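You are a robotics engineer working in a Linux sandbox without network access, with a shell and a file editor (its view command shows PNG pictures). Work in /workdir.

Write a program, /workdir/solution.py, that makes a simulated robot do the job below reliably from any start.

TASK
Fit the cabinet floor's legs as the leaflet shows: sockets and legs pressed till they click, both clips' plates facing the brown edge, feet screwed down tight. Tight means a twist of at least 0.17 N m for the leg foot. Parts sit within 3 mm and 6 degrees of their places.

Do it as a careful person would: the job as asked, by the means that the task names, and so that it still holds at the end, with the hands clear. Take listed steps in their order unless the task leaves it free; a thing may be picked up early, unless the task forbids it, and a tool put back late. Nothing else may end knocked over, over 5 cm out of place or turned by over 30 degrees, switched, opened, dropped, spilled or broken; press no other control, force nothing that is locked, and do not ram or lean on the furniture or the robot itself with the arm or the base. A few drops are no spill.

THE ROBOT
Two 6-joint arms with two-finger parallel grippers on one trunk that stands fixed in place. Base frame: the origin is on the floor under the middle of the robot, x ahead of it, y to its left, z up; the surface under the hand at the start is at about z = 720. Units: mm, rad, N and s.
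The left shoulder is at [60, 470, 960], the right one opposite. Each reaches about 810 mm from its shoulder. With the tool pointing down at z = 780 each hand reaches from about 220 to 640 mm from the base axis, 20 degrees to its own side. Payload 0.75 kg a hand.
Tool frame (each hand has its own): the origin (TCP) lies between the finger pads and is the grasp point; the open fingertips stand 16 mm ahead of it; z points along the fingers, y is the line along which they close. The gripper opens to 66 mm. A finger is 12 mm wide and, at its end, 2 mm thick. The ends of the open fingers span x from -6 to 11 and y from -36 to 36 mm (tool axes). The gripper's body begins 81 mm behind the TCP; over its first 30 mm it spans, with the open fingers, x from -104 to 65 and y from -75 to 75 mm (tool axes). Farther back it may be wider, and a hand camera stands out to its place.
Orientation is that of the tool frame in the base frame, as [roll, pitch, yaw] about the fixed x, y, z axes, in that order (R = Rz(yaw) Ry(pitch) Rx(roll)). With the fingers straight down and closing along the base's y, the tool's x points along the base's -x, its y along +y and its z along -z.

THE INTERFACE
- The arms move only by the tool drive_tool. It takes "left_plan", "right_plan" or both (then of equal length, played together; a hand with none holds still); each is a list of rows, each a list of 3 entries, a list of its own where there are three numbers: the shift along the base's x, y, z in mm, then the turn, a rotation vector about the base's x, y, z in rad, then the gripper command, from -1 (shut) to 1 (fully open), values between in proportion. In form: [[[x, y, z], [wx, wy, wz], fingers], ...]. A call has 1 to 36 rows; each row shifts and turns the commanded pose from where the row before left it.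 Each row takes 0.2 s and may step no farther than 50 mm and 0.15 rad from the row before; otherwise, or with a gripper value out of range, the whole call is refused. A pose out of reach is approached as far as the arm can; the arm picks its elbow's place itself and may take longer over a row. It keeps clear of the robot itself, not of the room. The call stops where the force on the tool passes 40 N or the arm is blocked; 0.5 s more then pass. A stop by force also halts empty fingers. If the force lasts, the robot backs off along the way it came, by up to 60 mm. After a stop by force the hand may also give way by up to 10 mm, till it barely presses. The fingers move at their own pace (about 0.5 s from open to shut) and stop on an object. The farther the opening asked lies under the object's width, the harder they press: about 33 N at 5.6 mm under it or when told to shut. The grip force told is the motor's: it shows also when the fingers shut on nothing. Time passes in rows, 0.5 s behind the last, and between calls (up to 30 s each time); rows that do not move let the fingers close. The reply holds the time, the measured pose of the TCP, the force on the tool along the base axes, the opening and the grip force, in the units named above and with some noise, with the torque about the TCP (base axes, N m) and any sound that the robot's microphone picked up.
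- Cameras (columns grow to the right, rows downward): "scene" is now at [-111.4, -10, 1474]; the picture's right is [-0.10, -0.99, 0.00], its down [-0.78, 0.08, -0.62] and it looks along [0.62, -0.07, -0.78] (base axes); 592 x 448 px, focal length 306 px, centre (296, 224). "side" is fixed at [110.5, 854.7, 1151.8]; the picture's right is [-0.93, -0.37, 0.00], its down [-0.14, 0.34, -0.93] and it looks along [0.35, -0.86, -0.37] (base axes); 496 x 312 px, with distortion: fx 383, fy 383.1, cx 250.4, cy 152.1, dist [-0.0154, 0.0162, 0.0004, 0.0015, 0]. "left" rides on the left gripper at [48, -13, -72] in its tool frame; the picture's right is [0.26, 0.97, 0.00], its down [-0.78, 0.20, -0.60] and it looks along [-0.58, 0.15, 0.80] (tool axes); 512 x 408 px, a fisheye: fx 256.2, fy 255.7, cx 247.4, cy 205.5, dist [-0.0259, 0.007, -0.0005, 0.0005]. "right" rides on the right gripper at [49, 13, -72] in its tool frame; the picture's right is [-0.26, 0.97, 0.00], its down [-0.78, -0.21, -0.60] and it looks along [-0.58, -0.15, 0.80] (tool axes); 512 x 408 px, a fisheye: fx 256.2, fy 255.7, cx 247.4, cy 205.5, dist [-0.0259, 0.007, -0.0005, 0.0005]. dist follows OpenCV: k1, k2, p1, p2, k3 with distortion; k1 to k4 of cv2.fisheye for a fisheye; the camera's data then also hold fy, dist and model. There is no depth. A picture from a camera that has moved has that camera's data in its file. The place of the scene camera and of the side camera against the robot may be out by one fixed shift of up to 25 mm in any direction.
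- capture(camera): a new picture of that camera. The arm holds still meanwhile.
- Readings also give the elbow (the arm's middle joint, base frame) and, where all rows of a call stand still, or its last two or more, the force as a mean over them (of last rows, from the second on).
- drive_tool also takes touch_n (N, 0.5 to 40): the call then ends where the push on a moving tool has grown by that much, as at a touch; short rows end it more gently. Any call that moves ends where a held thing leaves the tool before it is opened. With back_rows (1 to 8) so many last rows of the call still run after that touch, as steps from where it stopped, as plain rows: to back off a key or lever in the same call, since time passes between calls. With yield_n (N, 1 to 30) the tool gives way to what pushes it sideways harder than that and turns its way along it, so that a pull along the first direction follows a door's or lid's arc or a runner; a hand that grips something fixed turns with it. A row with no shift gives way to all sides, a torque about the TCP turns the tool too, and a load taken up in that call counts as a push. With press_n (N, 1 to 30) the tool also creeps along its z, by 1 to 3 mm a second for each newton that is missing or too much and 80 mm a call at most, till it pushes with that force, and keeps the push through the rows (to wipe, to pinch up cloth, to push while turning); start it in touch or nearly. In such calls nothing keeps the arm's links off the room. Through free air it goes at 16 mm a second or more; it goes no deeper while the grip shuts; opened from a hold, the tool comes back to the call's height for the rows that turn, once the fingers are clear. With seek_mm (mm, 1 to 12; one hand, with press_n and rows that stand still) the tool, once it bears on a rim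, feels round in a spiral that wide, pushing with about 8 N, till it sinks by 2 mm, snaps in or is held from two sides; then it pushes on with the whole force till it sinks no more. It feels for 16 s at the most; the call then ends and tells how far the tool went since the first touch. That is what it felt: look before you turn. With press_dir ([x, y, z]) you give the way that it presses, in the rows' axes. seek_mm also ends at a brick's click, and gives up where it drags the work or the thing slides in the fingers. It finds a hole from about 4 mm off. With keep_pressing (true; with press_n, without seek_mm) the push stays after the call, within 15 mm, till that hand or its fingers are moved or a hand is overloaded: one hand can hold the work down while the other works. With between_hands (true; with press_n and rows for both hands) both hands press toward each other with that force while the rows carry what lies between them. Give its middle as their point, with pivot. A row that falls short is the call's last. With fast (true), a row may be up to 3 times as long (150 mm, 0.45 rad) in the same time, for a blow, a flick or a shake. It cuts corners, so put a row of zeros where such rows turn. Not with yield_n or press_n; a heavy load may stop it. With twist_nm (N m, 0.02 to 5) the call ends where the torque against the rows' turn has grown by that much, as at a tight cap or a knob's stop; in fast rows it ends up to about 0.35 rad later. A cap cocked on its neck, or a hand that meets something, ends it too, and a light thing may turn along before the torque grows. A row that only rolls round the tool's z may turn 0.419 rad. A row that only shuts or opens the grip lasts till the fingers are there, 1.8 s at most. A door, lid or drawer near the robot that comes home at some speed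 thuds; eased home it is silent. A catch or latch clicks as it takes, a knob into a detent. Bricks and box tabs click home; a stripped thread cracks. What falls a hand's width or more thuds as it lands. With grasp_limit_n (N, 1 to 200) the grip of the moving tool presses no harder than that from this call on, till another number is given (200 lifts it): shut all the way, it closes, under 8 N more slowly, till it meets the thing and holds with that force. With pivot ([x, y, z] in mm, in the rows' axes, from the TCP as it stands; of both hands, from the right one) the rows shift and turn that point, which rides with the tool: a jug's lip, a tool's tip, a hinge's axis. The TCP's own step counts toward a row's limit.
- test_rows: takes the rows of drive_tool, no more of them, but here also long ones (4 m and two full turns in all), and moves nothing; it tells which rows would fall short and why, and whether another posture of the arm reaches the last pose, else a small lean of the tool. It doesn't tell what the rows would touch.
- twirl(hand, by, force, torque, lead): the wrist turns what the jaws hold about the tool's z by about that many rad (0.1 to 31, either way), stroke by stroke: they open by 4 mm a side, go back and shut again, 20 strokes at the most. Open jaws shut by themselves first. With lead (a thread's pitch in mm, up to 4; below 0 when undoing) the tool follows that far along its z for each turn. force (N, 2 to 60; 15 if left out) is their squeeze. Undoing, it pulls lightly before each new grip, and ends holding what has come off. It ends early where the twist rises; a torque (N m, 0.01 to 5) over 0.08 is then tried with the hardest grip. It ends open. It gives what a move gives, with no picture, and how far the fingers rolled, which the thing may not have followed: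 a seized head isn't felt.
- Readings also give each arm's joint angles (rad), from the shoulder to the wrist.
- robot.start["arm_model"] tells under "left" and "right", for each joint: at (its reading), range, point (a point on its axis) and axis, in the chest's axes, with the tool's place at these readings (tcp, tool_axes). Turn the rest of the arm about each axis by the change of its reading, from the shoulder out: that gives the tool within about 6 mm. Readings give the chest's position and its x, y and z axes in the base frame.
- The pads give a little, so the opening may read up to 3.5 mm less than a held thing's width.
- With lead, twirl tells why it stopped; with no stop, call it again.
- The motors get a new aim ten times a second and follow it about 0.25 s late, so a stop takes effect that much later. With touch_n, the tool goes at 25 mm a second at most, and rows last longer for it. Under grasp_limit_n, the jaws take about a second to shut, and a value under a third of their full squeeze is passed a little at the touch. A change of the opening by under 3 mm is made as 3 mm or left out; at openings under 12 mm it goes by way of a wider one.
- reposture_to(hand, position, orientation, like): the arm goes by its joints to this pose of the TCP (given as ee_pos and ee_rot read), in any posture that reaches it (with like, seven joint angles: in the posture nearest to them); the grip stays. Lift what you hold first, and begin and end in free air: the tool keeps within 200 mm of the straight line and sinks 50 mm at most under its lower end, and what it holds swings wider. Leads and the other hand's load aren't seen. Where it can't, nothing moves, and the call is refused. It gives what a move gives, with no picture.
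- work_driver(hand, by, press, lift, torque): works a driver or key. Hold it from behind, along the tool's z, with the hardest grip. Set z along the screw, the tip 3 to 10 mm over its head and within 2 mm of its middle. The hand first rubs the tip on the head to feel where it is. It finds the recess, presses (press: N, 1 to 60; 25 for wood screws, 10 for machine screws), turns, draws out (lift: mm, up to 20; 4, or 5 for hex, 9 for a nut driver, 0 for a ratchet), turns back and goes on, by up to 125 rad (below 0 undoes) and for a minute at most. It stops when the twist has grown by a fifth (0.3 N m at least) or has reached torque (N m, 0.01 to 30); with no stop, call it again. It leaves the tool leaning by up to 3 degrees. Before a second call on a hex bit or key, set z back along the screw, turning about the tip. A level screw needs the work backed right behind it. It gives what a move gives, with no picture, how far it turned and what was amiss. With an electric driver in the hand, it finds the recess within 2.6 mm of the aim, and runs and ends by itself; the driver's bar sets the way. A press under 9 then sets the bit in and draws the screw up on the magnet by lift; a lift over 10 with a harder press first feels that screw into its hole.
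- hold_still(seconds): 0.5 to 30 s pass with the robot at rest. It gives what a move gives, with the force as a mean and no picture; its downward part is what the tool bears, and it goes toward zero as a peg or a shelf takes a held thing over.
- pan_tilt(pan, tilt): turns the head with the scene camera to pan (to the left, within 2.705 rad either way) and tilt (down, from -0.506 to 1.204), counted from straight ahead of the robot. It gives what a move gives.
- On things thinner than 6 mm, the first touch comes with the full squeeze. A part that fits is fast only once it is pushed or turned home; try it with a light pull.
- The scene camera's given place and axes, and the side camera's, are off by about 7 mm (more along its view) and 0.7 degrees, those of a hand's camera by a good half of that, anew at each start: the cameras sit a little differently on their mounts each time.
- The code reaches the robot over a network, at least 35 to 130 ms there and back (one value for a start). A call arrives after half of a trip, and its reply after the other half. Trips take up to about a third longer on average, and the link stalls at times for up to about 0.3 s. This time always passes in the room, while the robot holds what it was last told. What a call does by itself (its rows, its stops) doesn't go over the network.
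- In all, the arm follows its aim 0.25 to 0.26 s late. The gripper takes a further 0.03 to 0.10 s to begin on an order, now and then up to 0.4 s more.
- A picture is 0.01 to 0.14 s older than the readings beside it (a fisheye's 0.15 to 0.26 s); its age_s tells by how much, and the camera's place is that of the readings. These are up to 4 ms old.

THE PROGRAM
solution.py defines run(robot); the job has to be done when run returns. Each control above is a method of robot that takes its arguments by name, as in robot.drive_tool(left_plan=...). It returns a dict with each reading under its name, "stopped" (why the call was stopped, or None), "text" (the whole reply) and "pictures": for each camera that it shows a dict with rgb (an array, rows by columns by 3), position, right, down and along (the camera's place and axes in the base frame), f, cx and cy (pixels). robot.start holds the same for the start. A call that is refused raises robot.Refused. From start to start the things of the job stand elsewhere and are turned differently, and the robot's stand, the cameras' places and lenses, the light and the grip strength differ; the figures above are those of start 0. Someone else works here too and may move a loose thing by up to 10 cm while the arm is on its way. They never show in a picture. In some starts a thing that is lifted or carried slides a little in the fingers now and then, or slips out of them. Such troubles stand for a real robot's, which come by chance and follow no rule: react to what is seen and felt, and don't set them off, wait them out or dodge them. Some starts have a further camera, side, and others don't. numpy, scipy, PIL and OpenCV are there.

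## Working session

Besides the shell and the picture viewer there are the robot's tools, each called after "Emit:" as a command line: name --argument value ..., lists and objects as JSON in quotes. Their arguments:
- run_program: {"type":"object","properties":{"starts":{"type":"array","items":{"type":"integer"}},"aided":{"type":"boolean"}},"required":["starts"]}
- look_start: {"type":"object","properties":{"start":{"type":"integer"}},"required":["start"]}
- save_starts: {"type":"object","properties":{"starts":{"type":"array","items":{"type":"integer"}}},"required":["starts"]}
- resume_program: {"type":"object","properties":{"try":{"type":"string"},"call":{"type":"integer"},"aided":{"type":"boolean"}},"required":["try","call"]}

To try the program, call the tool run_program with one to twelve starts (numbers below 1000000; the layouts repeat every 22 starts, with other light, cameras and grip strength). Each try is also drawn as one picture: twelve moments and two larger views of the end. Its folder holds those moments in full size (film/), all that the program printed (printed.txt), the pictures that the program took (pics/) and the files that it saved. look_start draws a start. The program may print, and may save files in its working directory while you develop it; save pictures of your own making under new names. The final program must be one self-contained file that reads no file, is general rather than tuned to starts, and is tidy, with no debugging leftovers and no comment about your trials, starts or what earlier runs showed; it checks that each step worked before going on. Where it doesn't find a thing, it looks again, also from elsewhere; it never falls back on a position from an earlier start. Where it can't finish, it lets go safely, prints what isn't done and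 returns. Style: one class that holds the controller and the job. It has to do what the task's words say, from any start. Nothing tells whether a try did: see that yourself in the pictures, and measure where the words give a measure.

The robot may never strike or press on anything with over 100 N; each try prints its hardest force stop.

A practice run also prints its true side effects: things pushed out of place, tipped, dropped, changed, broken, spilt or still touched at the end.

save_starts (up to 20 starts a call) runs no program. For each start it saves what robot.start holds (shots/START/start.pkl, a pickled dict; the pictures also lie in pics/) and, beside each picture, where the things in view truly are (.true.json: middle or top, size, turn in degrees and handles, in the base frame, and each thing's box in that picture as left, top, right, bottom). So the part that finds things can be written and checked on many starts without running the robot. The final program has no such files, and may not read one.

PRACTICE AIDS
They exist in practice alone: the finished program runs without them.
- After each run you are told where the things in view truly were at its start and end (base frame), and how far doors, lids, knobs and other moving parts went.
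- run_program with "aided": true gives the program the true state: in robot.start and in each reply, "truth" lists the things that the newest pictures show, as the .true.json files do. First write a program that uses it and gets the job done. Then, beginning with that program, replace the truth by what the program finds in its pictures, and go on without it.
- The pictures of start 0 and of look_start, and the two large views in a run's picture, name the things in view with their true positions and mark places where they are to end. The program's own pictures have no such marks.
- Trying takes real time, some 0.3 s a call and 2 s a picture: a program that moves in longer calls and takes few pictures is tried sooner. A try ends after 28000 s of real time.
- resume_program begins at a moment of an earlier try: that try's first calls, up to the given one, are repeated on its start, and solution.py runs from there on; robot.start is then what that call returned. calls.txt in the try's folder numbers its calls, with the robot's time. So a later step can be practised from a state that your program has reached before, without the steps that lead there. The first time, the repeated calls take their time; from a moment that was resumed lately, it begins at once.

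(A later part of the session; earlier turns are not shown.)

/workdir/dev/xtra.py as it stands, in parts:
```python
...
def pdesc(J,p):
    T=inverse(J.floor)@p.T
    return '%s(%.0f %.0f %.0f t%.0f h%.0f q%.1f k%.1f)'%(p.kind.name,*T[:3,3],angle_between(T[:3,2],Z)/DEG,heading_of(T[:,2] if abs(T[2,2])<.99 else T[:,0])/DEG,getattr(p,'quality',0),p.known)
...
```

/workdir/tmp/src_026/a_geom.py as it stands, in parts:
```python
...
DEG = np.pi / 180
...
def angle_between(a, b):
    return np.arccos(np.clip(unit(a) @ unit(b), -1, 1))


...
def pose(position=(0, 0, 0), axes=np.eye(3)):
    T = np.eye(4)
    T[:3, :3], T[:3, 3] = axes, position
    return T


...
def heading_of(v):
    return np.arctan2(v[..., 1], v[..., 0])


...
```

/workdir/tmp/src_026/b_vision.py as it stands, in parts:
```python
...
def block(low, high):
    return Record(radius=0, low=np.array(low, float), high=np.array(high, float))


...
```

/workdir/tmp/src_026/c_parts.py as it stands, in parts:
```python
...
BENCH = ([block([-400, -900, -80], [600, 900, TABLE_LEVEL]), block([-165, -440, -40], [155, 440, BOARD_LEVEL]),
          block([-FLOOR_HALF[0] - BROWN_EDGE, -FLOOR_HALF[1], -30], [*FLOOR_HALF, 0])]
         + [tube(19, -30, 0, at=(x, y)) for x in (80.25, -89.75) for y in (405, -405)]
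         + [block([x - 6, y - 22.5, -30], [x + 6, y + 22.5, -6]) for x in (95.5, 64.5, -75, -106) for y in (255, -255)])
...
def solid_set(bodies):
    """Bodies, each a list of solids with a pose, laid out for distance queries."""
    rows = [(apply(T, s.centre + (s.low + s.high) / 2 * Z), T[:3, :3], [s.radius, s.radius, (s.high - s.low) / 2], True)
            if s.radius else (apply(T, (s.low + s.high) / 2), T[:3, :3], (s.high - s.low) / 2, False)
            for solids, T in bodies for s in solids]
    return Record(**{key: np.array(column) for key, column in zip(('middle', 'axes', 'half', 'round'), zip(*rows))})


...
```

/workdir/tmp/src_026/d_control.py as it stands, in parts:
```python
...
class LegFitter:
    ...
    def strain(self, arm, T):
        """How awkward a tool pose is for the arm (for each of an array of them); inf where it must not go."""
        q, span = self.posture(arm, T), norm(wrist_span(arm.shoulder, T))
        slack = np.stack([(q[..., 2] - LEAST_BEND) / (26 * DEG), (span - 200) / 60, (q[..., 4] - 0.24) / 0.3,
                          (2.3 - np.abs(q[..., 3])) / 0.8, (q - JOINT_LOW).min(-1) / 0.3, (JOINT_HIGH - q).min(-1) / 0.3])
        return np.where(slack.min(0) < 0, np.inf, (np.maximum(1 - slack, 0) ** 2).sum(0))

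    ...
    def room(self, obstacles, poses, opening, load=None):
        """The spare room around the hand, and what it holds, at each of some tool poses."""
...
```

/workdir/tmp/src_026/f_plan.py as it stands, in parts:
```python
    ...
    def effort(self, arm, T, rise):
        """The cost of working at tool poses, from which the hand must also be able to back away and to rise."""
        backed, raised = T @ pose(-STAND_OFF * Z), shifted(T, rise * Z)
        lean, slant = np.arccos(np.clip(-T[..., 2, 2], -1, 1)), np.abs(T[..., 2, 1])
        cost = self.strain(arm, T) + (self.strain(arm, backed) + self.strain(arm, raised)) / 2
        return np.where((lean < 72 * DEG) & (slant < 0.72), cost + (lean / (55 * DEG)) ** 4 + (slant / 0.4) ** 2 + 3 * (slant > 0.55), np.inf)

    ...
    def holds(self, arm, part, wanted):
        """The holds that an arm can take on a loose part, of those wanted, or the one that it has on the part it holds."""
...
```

```bash
cd /workdir; cat > tmp/dbg2.py <<'EOF'
pl=next(p for p in P if not p.done); print(pl.kind.name,pl.hole,'leaflet',J.leaflet.local[:3,3],J.leaflet.solid.high)
def named(part):
    B=[('table',BENCH[:1],J.floor),('board',BENCH[1:2],J.floor),('floor',BENCH[2:3],J.floor),('posts',BENCH[3:7],J.floor),('blocks',BENCH[7:],J.floor),('leaflet',[J.leaflet.solid],J.floor@J.leaflet.local)]
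    B+=[(p.kind.name+str(p.hole),p.kind.solids,J.floor@p.local) for p in P if p.filled]+[('loose '+p.kind.name,p.kind.solids,p.T) for p in J.loose if p is not part]
    return [(n,solid_set([(s,T),([block([-3000]*3,[3000,3000,-2000])],pose())])) for n,s,T in B]
for part in J.loose:
    if part.kind is not pl.kind: continue
    print(pdesc(J,part),part.T[:3,3]); B=named(part)
    for arm in J.arms:
        g=part.kind.grasps; poses=part.T@g.T; e=J.effort(arm,poses,40); ok=np.flatnonzero(np.isfinite(e))
        print(arm.name,'elbow off %.1f'%(arm.offsets[2]/DEG),'strain ok',np.isfinite(J.strain(arm,poses)).sum(),'effort ok',len(ok),'holds',len(J.holds(arm,part,True).T))
        if not len(ok): continue
        R=np.array([[np.min([J.room(o,poses[k][None]@pose(-b*Z),min(g.width[k]+11,66)) for b in (0,14,32,55)]) for n,o in B] for k in ok])
        for j in np.argsort(-R.min(1))[:5]:
            k=ok[j]; W=poses[k]; print('   w%.0f lean %.0f head %.0f slant %.2f %s e%.1f'%(g.width[k],angle_between(W[:3,2],-Z)/DEG,heading_of(W[:,2])/DEG,W[2,1],'hi' if W[2,0]>0 else 'lo',e[k]),[(B[i][0],round(R[j,i],1)) for i in np.argsort(R[j])[:3]])
EOF
python3 dev/mock.py 026_start27 390 /workdir/tmp/dbg2.py | sed 's/np.float64//g'; python3 dev/mock.py 026_start32 296 /workdir/tmp/dbg2.py | sed 's/np.float64//g'
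```

```text
clip 0 leaflet [171.93  26.67 -19.44] [305. 216.   6.]
clip(193 -274 -23 t1 h-19 q0.6 k0.0) [ 711.14 -182.98  726.48]
left elbow off 0.4 strain ok 0 effort ok 0 holds 0
right elbow off -0.2 strain ok 0 effort ok 0 holds 0

leg 2 leaflet [170.94  52.34 -20.4 ] [305. 216.   6.]
leg(116 -230 -4 t89 h156 q0.6 k1.5) [ 641.99 -178.68  745.79]
left elbow off 0.3 strain ok 0 effort ok 0 holds 0
right elbow off 0.1 strain ok 137 effort ok 101 holds 0
   w32 lean 20 head 21 slant 0.24 lo e0.7 [('blocks', (-2.0)), ('board', (-0.7)), ('floor', (1.0))]
   w32 lean 20 head 21 slant -0.24 hi e0.6 [('blocks', (-2.2)), ('board', (-0.2)), ('leg3', (1.1))]
   w32 lean 17 head 34 slant -0.24 hi e2.9 [('blocks', (-3.4)), ('board', (-0.3)), ('table', (11.7))]
   w32 lean 24 head 13 slant -0.24 hi e1.0 [('blocks', (-3.4)), ('board', (-0.6)), ('leg3', (8.3))]
   w32 lean 24 head 13 slant 0.24 lo e1.1 [('blocks', (-3.5)), ('board', (-1.3)), ('leg3', (9.4))]
leg(265 324 -15 t88 h-57 q0.6 k2.0) [769.19 380.63 734.98]
left elbow off 0.3 strain ok 14 effort ok 8 holds 0
   w32 lean 34 head 6 slant -0.51 hi e3.6 [('table', (-5.5)), ('leaflet', (-1.2)), ('board', (12.8))]
   w32 lean 46 head -20 slant 0.51 lo e4.4 [('table', (-6.2)), ('board', (6.1)), ('leaflet', (21.0))]
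   w32 lean 48 head 14 slant 0.71 lo e8.4 [('table', (-10.3)), ('board', (-4.5)), ('leaflet', (-2.1))]
   w32 lean 54 head -28 slant 0.51 lo e4.1 [('table', (-10.6)), ('board', (-5.1)), ('loose foot', (6.7))]
   w32 lean 54 head -28 slant -0.51 hi e3.9 [('table', (-10.9)), ('loose foot', (-10.6)), ('board', (-9.2))]
right elbow off 0.1 strain ok 0 effort ok 0 holds 0
```

View /workdir/runs/026_start32/film.png

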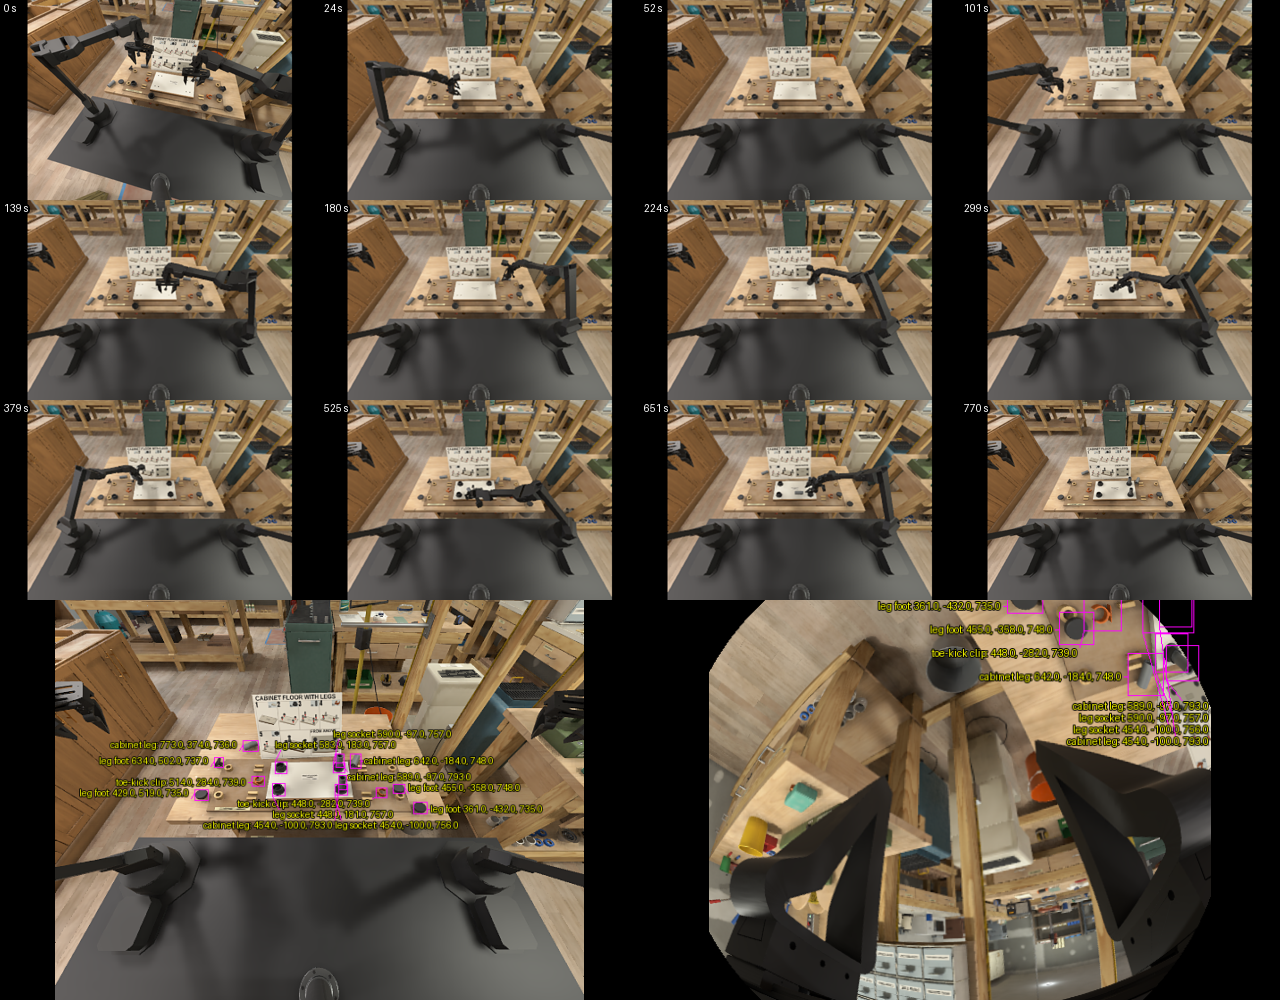

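```bash
cd /workdir; wc -l src/*.py
```

```text
  161 src/a_geom.py
  303 src/b_vision.py
  318 src/c_parts.py
  370 src/d_control.py
   92 src/e_stock.py
  123 src/f_plan.py
  467 src/g_job.py
 1834 total
```

```bash
cd /workdir; cat src/a_geom.py src/c_parts.py
```

```text
"""Fits a cabinet floor's legs: four sockets, four legs, two toe-kick clips and four feet.

Poses are 4 x 4 matrices in the base frame, lengths are in mm. A part's own frame has its z along
the part's axis, pointing up when the part is fitted.
"""
import heapq
from itertools import product
from types import SimpleNamespace as Record

import cv2
import numpy as np
from scipy.optimize import least_squares
from scipy.spatial.transform import Rotation

X, Y, Z = np.eye(3)
DEG = np.pi / 180
FLIP = np.diag([1., -1, -1, 1])


# ---------------------------------------------------------------- geometry

def altered(record, **changes):
    return Record(**{**vars(record), **changes})


def unit(v):
    v = np.asarray(v, float)
    return v / (np.linalg.norm(v, axis=-1, keepdims=True) + 1e-12)


def norm(v):
    return np.linalg.norm(v, axis=-1)


def wrap(angle, period=2 * np.pi):
    return (angle + period / 2) % period - period / 2


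def turn(vector):
    return cv2.Rodrigues(np.array(vector, float))[0]


def rotvec(matrix):
    return Rotation.from_matrix(matrix[:3, :3]).as_rotvec()


def angle_between(a, b):
    return np.arccos(np.clip(unit(a) @ unit(b), -1, 1))


def swing(a, b):
    """The least rotation that takes direction a to direction b."""
    return turn(unit(np.cross(a, b) + 1e-9 * X) * angle_between(a, b))


def pose(position=(0, 0, 0), axes=np.eye(3)):
    T = np.eye(4)
    T[:3, :3], T[:3, 3] = axes, position
    return T


def inverse(T):
    return pose(-T[:3, 3] @ T[:3, :3], T[:3, :3].T)


def apply(T, points):
    return np.asarray(points, float) @ T[:3, :3].T + T[:3, 3]


def shifted(T, by):
    return pose(by) @ T


def spun(angle):
    return pose(axes=turn(angle * Z))


def nudged(T, step):
    """T shifted by step[:3] and turned about its own origin by step[3:], in the outer axes."""
    return pose(T[:3, 3] + step[:3], turn(step[3:]) @ T[:3, :3])


def difference(A, B):
    """The step that nudges B to A."""
    return np.r_[A[:3, 3] - B[:3, 3], rotvec(A[:3, :3] @ B[:3, :3].T)]


def heading_of(v):
    return np.arctan2(v[..., 1], v[..., 0])


def pointing(heading, lean):
    """Tool axes with the fingers leaning from straight down toward a heading, the camera below."""
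    return turn(heading * Z) @ turn(-lean * Y) @ np.diag([-1., 1, -1])


# ---------------------------------------------------------------- the arms

UPPER_ARM, FOREARM, HAND = np.array([60., 0, 300]), 300., 199.7
JOINT_LOW = np.array([-2.93, -1.7, 0.15, -2.93, -1.7, -2.93])
JOINT_HIGH = np.array([2.93, 1.2, 2.99, 2.93, 2.08, 2.93])
LEAST_BEND = 34.5 * DEG  # of the elbow: the arm follows its aim poorly when it is nearly straight
PLAY = np.array([0.14, 0.68, 0.32, 0.1, 0.2, 0.12]) * DEG
STIFFNESS = np.array([80., 300, 280, 42, 105, 40]) * 1e3
FLANGE = np.array([[0, 0, 1.], [0, 1, 0], [-1, 0, 0]])


def chain(shoulder, q):
    """The tool's pose, and a point on each joint's axis with its direction."""
    waist = turn(q[0] * Z)
    upper = waist @ turn(q[1] * Y)
    fore = upper @ turn((q[2] - np.pi / 2) * Y)
    rolled = fore @ turn(q[3] * X)
    hand = rolled @ turn(q[4] * Y) @ turn(q[5] * X)
    elbow = shoulder + upper @ UPPER_ARM
    wrist = elbow + fore[:, 0] * FOREARM
    points = np.array([shoulder, shoulder, elbow, wrist, wrist, wrist])
    axes = np.array([Z, upper[:, 1], upper[:, 1], fore[:, 0], rolled[:, 1], hand[:, 0]])
    return pose(wrist + hand[:, 0] * HAND, hand @ FLANGE), points, axes


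def forward(shoulder, q):
    return chain(shoulder, q)[0]


def wrist_span(shoulder, T):
    return T[..., :3, 3] - HAND * T[..., :3, 2] - shoulder


def solve(shoulder, T):
    """Joint angles, elbow up and wrist bent down, for a tool pose or an array of them."""
    wrist, upper = wrist_span(shoulder, T), norm(UPPER_ARM)
    span = np.clip(norm(wrist), 50, upper + FOREARM - 1e-6)
    crank = np.arctan2(UPPER_ARM[0], UPPER_ARM[2])
    at_shoulder = np.arccos((upper ** 2 + span ** 2 - FOREARM ** 2) / (2 * upper * span))
    at_elbow = np.arccos((upper ** 2 + FOREARM ** 2 - span ** 2) / (2 * upper * FOREARM))
    q0 = heading_of(wrist)
    q1 = np.arctan2(norm(wrist[..., :2]), wrist[..., 2]) - at_shoulder - crank
    q2 = np.pi - at_elbow + crank
    along = np.stack([np.cos(q0) * np.sin(q1 + q2), np.sin(q0) * np.sin(q1 + q2), np.cos(q1 + q2)], -1)
    sideways = np.stack([-np.sin(q0), np.cos(q0), 0 * q0], -1)
    M = np.stack([along, sideways, np.cross(along, sideways)], -2) @ T[..., :3, :3] @ FLANGE.T
    return np.stack([q0, q1, q2, np.arctan2(M[..., 1, 0], -M[..., 2, 0]), np.arccos(np.clip(M[..., 0, 0], -1, 1)),
                     np.arctan2(M[..., 0, 1], M[..., 0, 2])], -1)


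def droop(shoulder, q):
    """How far the arm's weight bends each joint beyond its command."""
    T, points, _ = chain(shoulder, q)
    outward = np.array([np.cos(q[0]), np.sin(q[0]), 0])
    elbow, wrist, hand = (np.array([points[2], points[3], points[3] + 85 * T[:3, 2]]) - shoulder) @ outward
    about_shoulder = 9.81 * (0.4 * elbow + 0.35 * (elbow + wrist) + 0.8 * hand)
    about_elbow = 9.81 * (0.35 * (wrist - elbow) + 0.8 * (hand - elbow))
    return np.array([0, about_shoulder / 370e3, about_elbow / 420e3, 0, 0, 0])


def bend(shoulder, q, force, at):
    """How far the commands must lead the joints for the tool to exert a force at a point."""
    _, points, axes = chain(shoulder, q)
    return (np.cross(at - points, force) * axes).sum(1) / STIFFNESS


# ---------------------------------------------------------------- the parts and the bench

PAD = np.array([3., 0, 7])
ALL_ROUND, HALF_ROUND, FINE_ROUND = range(0, 360, 30), range(0, 180, 15), range(0, 360, 15)


def grasp(height, spin, lean, pad=PAD):
    """The tool's pose in a part's frame, with a point of the pads at a height on the part's axis."""
    axes = pointing(spin, lean)
    return pose(height * Z - axes @ pad, axes)


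def resting(skin, axes):
    """The pose in which a part with these axes touches a level surface at the origin."""
    return pose(-(skin @ axes[2]).min() * Z, axes)


def grip(width, height, leans, spins=FINE_ROUND, aside=0., firm=True):
    """A spot by which the fingers can take a part. One that isn't firm serves only to move the part, not to fit it."""
    return [(pose(aside * X) @ grasp(height, spin * DEG, lean * DEG), width, lean, firm)
            for lean in sorted({*leans, *(-lean for lean in leans)}) for spin in spins]


def part_kind(name, solids, rests, grips, easy_lean, tint=(1, 0, 0), **traits):
    """A kind of part; angles are in degrees.

    rests: how it can lie, as a tilt, a spin about its own axis and the headings to try.
    easy_lean: up to what angle with its axis the tool holds it well.
    puts: tilts at which it can be let go on the floor, each with the tilt at which it then comes to rest.
    fits: the spins at which it fits its place. seat: how high its middle then is above the floor.
    entry: how much higher than that it first meets what it goes into. bite: how far past that it is surely in.
    """
    skin = edge_points(solids, 1e3 * Y, 7)[0]
    lies = [[spun(heading * DEG) @ resting(skin, turn(tilt * DEG * Y) @ turn(spin * DEG * Z)) for heading in headings]
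            for tilt, spin, headings in rests]
    T, width, lean, firm = map(np.array, zip(*grips))
    grasps = Record(T=T, width=width, firm=firm, cost=0.4 * (lean < 0) + (lean / easy_lean) ** 2 + 2 * ~firm)
    return Record(name=name, solids=solids, skin=skin, lies=lies, grasps=grasps, tint=tint, outline=outline, spacing=2.5,
                  **traits)


SOCKET = part_kind(
    'socket', [tube(28, -7, -3), tube(21, -4, 17, bore=17.5), tube(4.4, -17.3, -6, at=(0, PEG_OFFSET)),
               tube(4.4, -17.3, -6, at=(0, -PEG_OFFSET))],
    rests=[(0, 0, [0]), (24, 0, ALL_ROUND), (36, 0, ALL_ROUND), (109, 0, ALL_ROUND), (180, 0, [0])],
    grips=grip(42, 11.5, range(0, 71, 10)) + grip(56, -5, range(90, 161, 10)), easy_lean=60,
    puts=[(0, 0), (30, 30), (105, 109)], fits=(0, 180), seat=6.7, entry=10.6, bite=3)
LEG = part_kind(
    'leg', [tube(15.9, -37.4, 37.4)], tint=(1.6, 0, -0.8), rests=[(90, 0, HALF_ROUND), (0, 0, [0])],
    grips=grip(32, 18, range(0, 71, 5)) + grip(32, 0, range(60, 121, 10)) + grip(32, -18, range(125, 151, 10))
    + grip(32, 29, range(45, 106, 15), firm=False) + grip(32, -29, range(75, 136, 15), firm=False), easy_lean=200,
    puts=[(90, 90)], fits=FINE_ROUND, seat=42.7, entry=18.4, bite=4)
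CLIP = part_kind(
    'clip', [tube(20.6, -7, 7, bore=16.6, gap=45 * DEG), block([-28.1, -19.8, -6.3], [-25.1, 19.8, 6.3]),
             block([-25.2, -4.9, -6.5], [-18, 4.9, 6.5])], tint=(-0.4, 0, 1.2),
    rests=[(0, 0, FINE_ROUND), (90, 0, HALF_ROUND), (90, 180, HALF_ROUND), (90, 90, ALL_ROUND)],
    grips=grip(41, 5, range(0, 71, 10), (-15, 0, 15, 165, 180, 195))
    + grip(41, 5, range(0, 41, 10), (-30, 30, 150, 210), firm=False)
    + grip(39.6, 4, (0, 10, 20, 30, 36, 42, 48), (-12, 0, 12, 168, 180, 192), aside=-26.6, firm=False)
    + grip(14, 5, range(0, 41, 10), (78, 90, 102, 258, 270, 282), aside=-21.5, firm=False), easy_lean=35,
    puts=[(0, 0), (25, 0)], fits=(0,), seat=31.7, entry=55.4, bite=2.5)
FOOT = part_kind(
    'foot', [tube(25.1, 3.6, 14.8), tube(9.8, -14.9, 5)],
    rests=[(0, 0, [0]), (50, 0, ALL_ROUND), (90, 0, ALL_ROUND), (180, 0, [0])],
    grips=grip(50, 8, range(0, 91, 10)) + grip(50, 2.5, range(120, 146, 5)), easy_lean=90,
    puts=[(0, 0), (50, 50), (70, 50), (76, 50), (82, 50), (88, 50), (95, 50)], fits=FINE_ROUND, seat=81, entry=14, bite=2.4)
KINDS = (SOCKET, LEG, CLIP, FOOT)
PLATE = pose([-26.6, 0, 0])


def close_up(kind):
    """A part's shape for close pictures, in which a leg may be lighter or darker than what lies behind it."""
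    return altered(kind, tint=(0, 0, 0)) if kind is LEG else kind


TABLE_LEVEL, BOARD_LEVEL = -30., -18.
TABLE_LOW, TABLE_HIGH = np.array([-203., -578]), np.array([330., 578])
BENCH = ([block([-400, -900, -80], [600, 900, TABLE_LEVEL]), block([-165, -440, -40], [155, 440, BOARD_LEVEL]),
          block([-FLOOR_HALF[0] - BROWN_EDGE, -FLOOR_HALF[1], -30], [*FLOOR_HALF, 0])]
         + [tube(19, -30, 0, at=(x, y)) for x in (80.25, -89.75) for y in (405, -405)]
         + [block([x - 6, y - 22.5, -30], [x + 6, y + 22.5, -6]) for x in (95.5, 64.5, -75, -106) for y in (255, -255)])
TRUNK = [block([-200, -700, 400], [170, 700, 885])]
LEAFLET = Record(solids=[block([0, -210, -0.2], [297, 210, 0])], outline=outline, tint=WHITE_TINT, spacing=10)


# ---------------------------------------------------------------- clearances

HAND_BOXES = (((-20, -75, -105), (25, 75, -81), (2, 9, 2)), ((44, -28, -92), (65, 28, -72), (2, 4, 2)),
              ((-108, -22, -143), (-62, 22, -101), (3, 3, 2)), ((-60, -30, -140), (25, 30, -105), (3, 3, 2)),
              ((-35, -35, -235), (35, 35, -165), (2, 2, 2)))
HAND_SPACE = [block(np.subtract(low, 14), np.add(high, 14))
              for low, high, *_ in HAND_BOXES + (((-20, -60, -81), (25, 60, 10)), ((-35, -35, -165), (35, 35, -140)))]


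def hand_points(opening):
    """Points on the hand in the tool's frame, and the room that each of them needs."""
    fingers = []
    for depth in (0, 4, 9, 15, 23, 32, 43, 56, 70, 85):
        front = 8.9 + 0.2 * depth if depth < 36 else 25
        thick = 2.1 + 0.44 * depth if depth < 36 else 34
        fingers += [(x, side * (opening / 2 + y), 15.5 - depth) for side in (1, -1) for y in (0, thick)
                    for x in (-0.9 - 0.37 * depth, 3, front)]
    body = [np.array(low) + np.subtract(high, low) * index / np.subtract(counts, 1)
            for low, high, counts in HAND_BOXES for index in np.ndindex(*counts)]
    points = np.array(fingers + body)
    return points, np.interp(-points[:, 2], [-15, 10, 70], [0, 2, 8])


def solid_set(bodies):
    """Bodies, each a list of solids with a pose, laid out for distance queries."""
    rows = [(apply(T, s.centre + (s.low + s.high) / 2 * Z), T[:3, :3], [s.radius, s.radius, (s.high - s.low) / 2], True)
            if s.radius else (apply(T, (s.low + s.high) / 2), T[:3, :3], (s.high - s.low) / 2, False)
            for solids, T in bodies for s in solids]
    return Record(**{key: np.array(column) for key, column in zip(('middle', 'axes', 'half', 'round'), zip(*rows))})


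def distances(solids, points):
    """How far each point lies outside the nearest solid."""
    middle = points.mean(0)
    near = norm(solids.middle - middle) < norm(solids.half) + norm(points - middle).max() + 40
    local = np.abs((points - solids.middle[near, None]) @ solids.axes[near])
    is_round = solids.round[near]
    local[is_round, :, 0] = norm(local[is_round, :, :2])
    local[is_round, :, 1] = 0
    beyond = local - solids.half[near, None]
    return (norm(np.maximum(beyond, 0)) + np.minimum(beyond.max(-1), 0)).min(0)



# ---------------------------------------------------------------- finding loose parts

CELL, MAP_LEVEL = 2.5, -5.
MAP = np.stack(np.meshgrid(np.arange(-330, 450, CELL), np.arange(-700, 700, CELL), [MAP_LEVEL], indexing='ij'), -1)[:, :, 0]
SKY = [turn(k * 2.4 * Z) @ turn(np.arcsin(np.sqrt((k + 0.5) / 14)) * Y) @ Z for k in range(12)]


def corners_of(low, high):
    return np.array([np.where(corner, high, low) for corner in np.ndindex(2, 2, 2)], float)


def support_level(point):
    """The height of the panel, board or table at a point in the floor's frame."""
    return max(s.high[2] for s in BENCH[:3] if s is BENCH[0] or (np.abs(point - (s.low + s.high) / 2) < (s.high - s.low) / 2)[:2].all())


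def colour_maps(view, floor, white):
    """Maps of the bench from above, for grey and for orange: 1 on a part, -1 beside it and 0 where it isn't seen."""
    tone = np.log(view.rgb + 8) - white
    warmth, redness, light = tone[..., 0] - tone[..., 2], tone[..., 0] - tone[..., 1], view.rgb[..., 1]
    grey = (0.13 - warmth) / 0.05
    off_panel = altered(view, clear=np.ones_like(view.clear))
    hide(off_panel, apply(floor, corners_of(BENCH[2].low - 6, BENCH[2].high + [6, 6, 0])))
    panel = off_panel.clear == 0
    if (panel & (grey > 0) & (view.clear > 0)).sum() > 200:
        shade = light / np.percentile(light[panel & (grey > 0) & (view.clear > 0)], 80)
        on_white = np.maximum((0.47 - shade) / 0.06, np.minimum((-0.055 - warmth) / 0.025, (0.88 - shade) / 0.05))
        grey = np.where(panel, np.minimum(grey, on_white), grey)
    pixels = project(view, apply(floor, MAP))
    return [sample(np.clip(image, -1, 1).astype(np.float32), pixels) * is_clear(view, pixels)
            for image in (grey, np.minimum(redness - 0.33, warmth - 0.55) / 0.06)]


def silhouette(kind, T, eye, window):
    """Which cells of a window of the map a part covers, seen from the eye; all in the floor's frame."""
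    rays = unit(MAP[window] - eye)
    hits = first_hit(kind.solids, apply(inverse(T), eye), rays.reshape(-1, 3) @ T[:3, :3])
    return np.isfinite(hits).reshape(rays.shape[:2]).astype(np.float32)


def match(colours, kind, T, eye, cell, search):
    """Slides a part's silhouette over the map. Returns how well it matches at best, and its pose there."""
    window, wider = (tuple(slice(c - half, c + half + 1) for c in cell) for half in (25, 25 + search))
    inside = silhouette(kind, T, eye, window)
    border = cv2.dilate(inside, np.ones((5, 5))) - inside
    scores = (cv2.matchTemplate(colours[wider], inside, cv2.TM_CCORR)
              - cv2.matchTemplate(np.maximum(colours[wider], 0), border, cv2.TM_CCORR)) / (inside.sum() + 1)
    shift = np.array(np.unravel_index(scores.argmax(), scores.shape)) - search
    return scores.max(), shifted(T, [*shift * CELL, 0])


def shading_error(view, kind, T):
    """How far a part's picture differs from the shading that light from above would give it."""
    eye = apply(inverse(T), view.T[:3, 3])
    sideways = unit(np.cross(eye, [0.36, 0.48, 0.8]))
    rays = unit((np.argwhere(np.ones((33, 33))) - 16) * 2.6 @ [sideways, np.cross(sideways, unit(eye))] - eye)
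    depths = first_hit(kind.solids, eye, rays)
    inner = cv2.erode(np.isfinite(depths).reshape(33, 33).astype(np.uint8), np.ones((2, 2))).ravel() > 0
    points = eye + rays[inner] * (depths[inner, None] - 0.3)
    pixels = project(view, apply(T, points))
    points, pixels = points[is_clear(view, pixels)], pixels[is_clear(view, pixels)]
    if len(points) < 20:
        return 1.
    lit = np.mean([np.isinf(first_hit(kind.solids, points, np.tile(way @ T[:3, :3], (len(points), 1)))) for way in SKY], 0)
    misfit = np.log(sample(view.rgb, pixels)[:, 2] + 10) - 0.6 * np.log(lit + 0.12)
    return np.abs(misfit - np.median(misfit)).mean()


def loose_part(kind, T, quality, known=0., merit=0.):
    """quality tells how well the part was seen, known how sure its spin or the way round it lies is."""
    return Record(kind=kind, T=T, quality=quality, known=known, merit=merit, misses=[], looks=0)


def appraise(view, floor, colours, cell, kind, start, level):
    """Fits a part to the picture from a rough pose on the bench and judges how well it explains what is seen."""
    eye = apply(inverse(floor), view.T[:3, 3])
    scale = view.focal[0] / norm(start[:3, 3] - eye)
    spread = [8, 8, 4, *[(12 if kind is CLIP or kind is LEG else 7) * DEG] * 3]
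    fit = fit_pose([view], kind, floor @ start, spread, np.maximum(np.array([7, 5, 3, 2, 1]) * scale, 2))
    T = inverse(floor) @ fit.T
    cover = match(colours, kind, T, eye, cell, 1)[0]
    if cover < 0.4 or fit.score < 0.3:
        return None
    height = T[2, 3] + (kind.skin @ T[2, :3]).min() - level
    tilt = angle_between(T[:3, 2], Z)
    oddness = min(abs(tilt - angle_between(lies[0][:3, 2], Z)) for lies in kind.lies) if kind is FOOT else 0
    merit = cover + fit.score + fit.agrees.sum() / 330 - (height / 25) ** 2 - (oddness / (35 * DEG)) ** 2
    if kind is LEG and abs(T[2, 2]) > 0.7:
        merit -= 0.5
    if kind is not CLIP:
        merit -= 2.5 * shading_error(view, kind, fit.T)
    shown = is_clear(view, project(view, apply(fit.T, kind.skin * 1.1))).mean()
    return loose_part(kind, fit.T, (merit + 0.3 * min(scale, 1.5)) * shown ** 3, merit=merit)


def recognise(view, floor, colours, kinds, cell):
    """The kind and pose of part that best explain the picture around a cell of the map, or None."""
    eye, spot = apply(inverse(floor), view.T[:3, 3]), MAP[cell]

    def on_sight_line(z):
        return eye + (spot - eye) * (z - eye[2]) / (spot[2] - eye[2])

    def best_of(starts):
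        parts = [appraise(view, floor, colours, cell, kind, T, level) for kind, T in starts]
        return max(filter(None, parts), key=lambda part: part.merit, default=None)

    level, guesses = support_level(on_sight_line(support_level(spot) + 15)), []
    for kind in kinds:
        for lies in kind.lies:
            tries = [match(colours, kind, pose(on_sight_line(level + T[2, 3]), T[:3, :3]), eye, cell, 9) for T in lies]
            guesses += [(cover, kind, T) for cover, T in sorted(tries, key=lambda found: -found[0])[:3]]
    guesses.sort(key=lambda guess: -guess[0])
    part = best_of((kind, T) for cover, kind, T in guesses[:12] if cover > max(0.25, guesses[0][0] - 0.35))
    if part is None or part.quality < 0.7:
        return part
    sways = [np.r_[0, 0, 0, axis * 15 * DEG] for axis in (0 * X, X, -X, Y, -Y)]
    return best_of((part.kind, nudged(inverse(floor) @ part.T, sway)) for sway in sways) or part


def find_parts(view, floor, maps, wanted):
    """The loose parts of the wanted kinds that a picture shows."""
    eye, parts = apply(inverse(floor), view.T[:3, 3]), []
    below = (eye + (MAP - eye) * (TABLE_LEVEL + 15 - eye[2]) / (MAP_LEVEL - eye[2]))[..., :2]
    in_range = ((norm(MAP - eye) < min(430, 2.3 * (eye[2] - MAP_LEVEL))) & (np.abs(MAP[..., :2] - [60, 0]) < [290, 600]).all(-1)
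                & (below > TABLE_LOW - 10).all(-1) & (below < TABLE_HIGH + 10).all(-1))
    for colours, kinds, least in zip(maps, ((SOCKET, LEG, FOOT), (CLIP,)), (0.45, 0.12)):
        colours, open_cells = colours.copy(), in_range.astype(np.uint8)
        kinds = [kind for kind in kinds if kind.name in wanted]
        for _ in range(14 if kinds else 0):
            density = cv2.GaussianBlur(np.maximum(colours, 0), (0, 0), 5) * open_cells
            cell = np.unravel_index(density.argmax(), density.shape)
            if density[cell] < least:
                break
            part = recognise(view, floor, colours, kinds, cell)
            cv2.circle(open_cells, (int(cell[1]), int(cell[0])), 6 if part else 13, 0, -1)
            if part:
                window = tuple(slice(c - 34, c + 35) for c in cell)
                covered = cv2.dilate(silhouette(part.kind, inverse(floor) @ part.T, eye, window), np.ones((3, 3)))
                colours[window] *= 1 - covered
                where = apply(inverse(floor), part.T[:3, 3])[:2]
                if (all(norm(part.T[:3, 3] - other.T[:3, 3]) > 25 for other in parts)
                        and (where > TABLE_LOW - 5).all() and (where < TABLE_HIGH + 5).all()):
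                    parts.append(part)
    return parts


def is_gone(view, floor, maps, part):
    """Whether the picture shows bare bench where a part should be."""
    eye, middle = apply(inverse(floor), [view.T[:3, 3], part.T[:3, 3]])
    if norm(middle - eye) > min(430, 2.5 * (eye[2] - middle[2])):
        return False
    cell = np.round((eye + (middle - eye) * (MAP_LEVEL - eye[2]) / (middle[2] - eye[2]) - MAP[0, 0])[:2] / CELL).astype(int)
    window = tuple(slice(max(c - 25, 0), c + 26) for c in cell)
    inside = silhouette(part.kind, inverse(floor) @ part.T, eye, window)
    return (maps[part.kind is CLIP][window] * inside).sum() < -0.55 * inside.sum()


def bore_evidence(view, T):
    """Positive if the picture shows that a leg's +z end is the open one, negative if it shows the opposite."""
    eye = apply(inverse(T), view.T[:3, 3])
    end, a = np.sign(eye[2]), np.arange(24) * np.pi / 12
    face = end * LEG.solids[0].high * Z
    facing = unit(eye - face)[2] * end
    middle, rim = (project(view, apply(T, face + radius * np.c_[np.cos(a), np.sin(a), 0 * a])) for radius in (5, 13))
    if facing < 0.3 or not is_clear(view, np.r_[middle, rim]).all():
        return 0.
    middle, rim = (np.median(sample(view.rgb, pixels)[:, 1]) + 5 for pixels in (middle, rim))
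    return end * np.clip((0.8 - middle / rim) / 0.2, -1, 1) * min(facing * view.focal[0] / norm(eye - face) / 0.6, 1)


def sight_pegs(view, T):
    """How far a socket seen side on is spun from the pose T, how doubtful that is and whether the pegs show clearly."""
    bare = altered(SOCKET, solids=SOCKET.solids[:2])
    spread = [4, 4, 4, 2 * DEG, 2 * DEG, 2 * DEG]
    body = max((fit_pose([view], bare, shifted(T, T[:3, 2] * along), spread, (12, 8, 5, 3, 2, 2), T) for along in (-4, 0, 4)),
               key=lambda fit: fit.score).T
    covariance = np.diag([0.5] * 3 + [DEG] * 3) ** 2
    covariance[3:, 3:] += np.outer(body[:3, 2], body[:3, 2]) * (10 * DEG) ** 2
    fits = []
    for spin in range(0, 180, 12):
        fit = fit_pose([view], SOCKET, body @ spun(spin * DEG), covariance, (5, 3, 2, 2))
        on_pegs = (apply(inverse(fit.T), fit.edges.points)[:, 2] < -7.5) & fit.edges.bounding
        fit.merit, fit.spin = (fit.agrees[on_pegs] - 0.4).sum(), wrap(heading_of((inverse(T) @ fit.T)[:, 0]), np.pi)
        fits.append(fit)
    best = max(fits, key=lambda fit: fit.merit)
    rival = max((fit.merit for fit in fits if abs(wrap(fit.spin - best.spin, np.pi)) > 8 * DEG), default=0)
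    doubt = np.sqrt(body[:3, 2] @ np.linalg.inv(best.information + np.linalg.inv(covariance))[3:, 3:] @ body[:3, 2])
    return Record(spin=best.spin, doubt=doubt, clear=best.merit > max(rival + 1, 3), merit=best.merit, rival=rival, fit=best)
```

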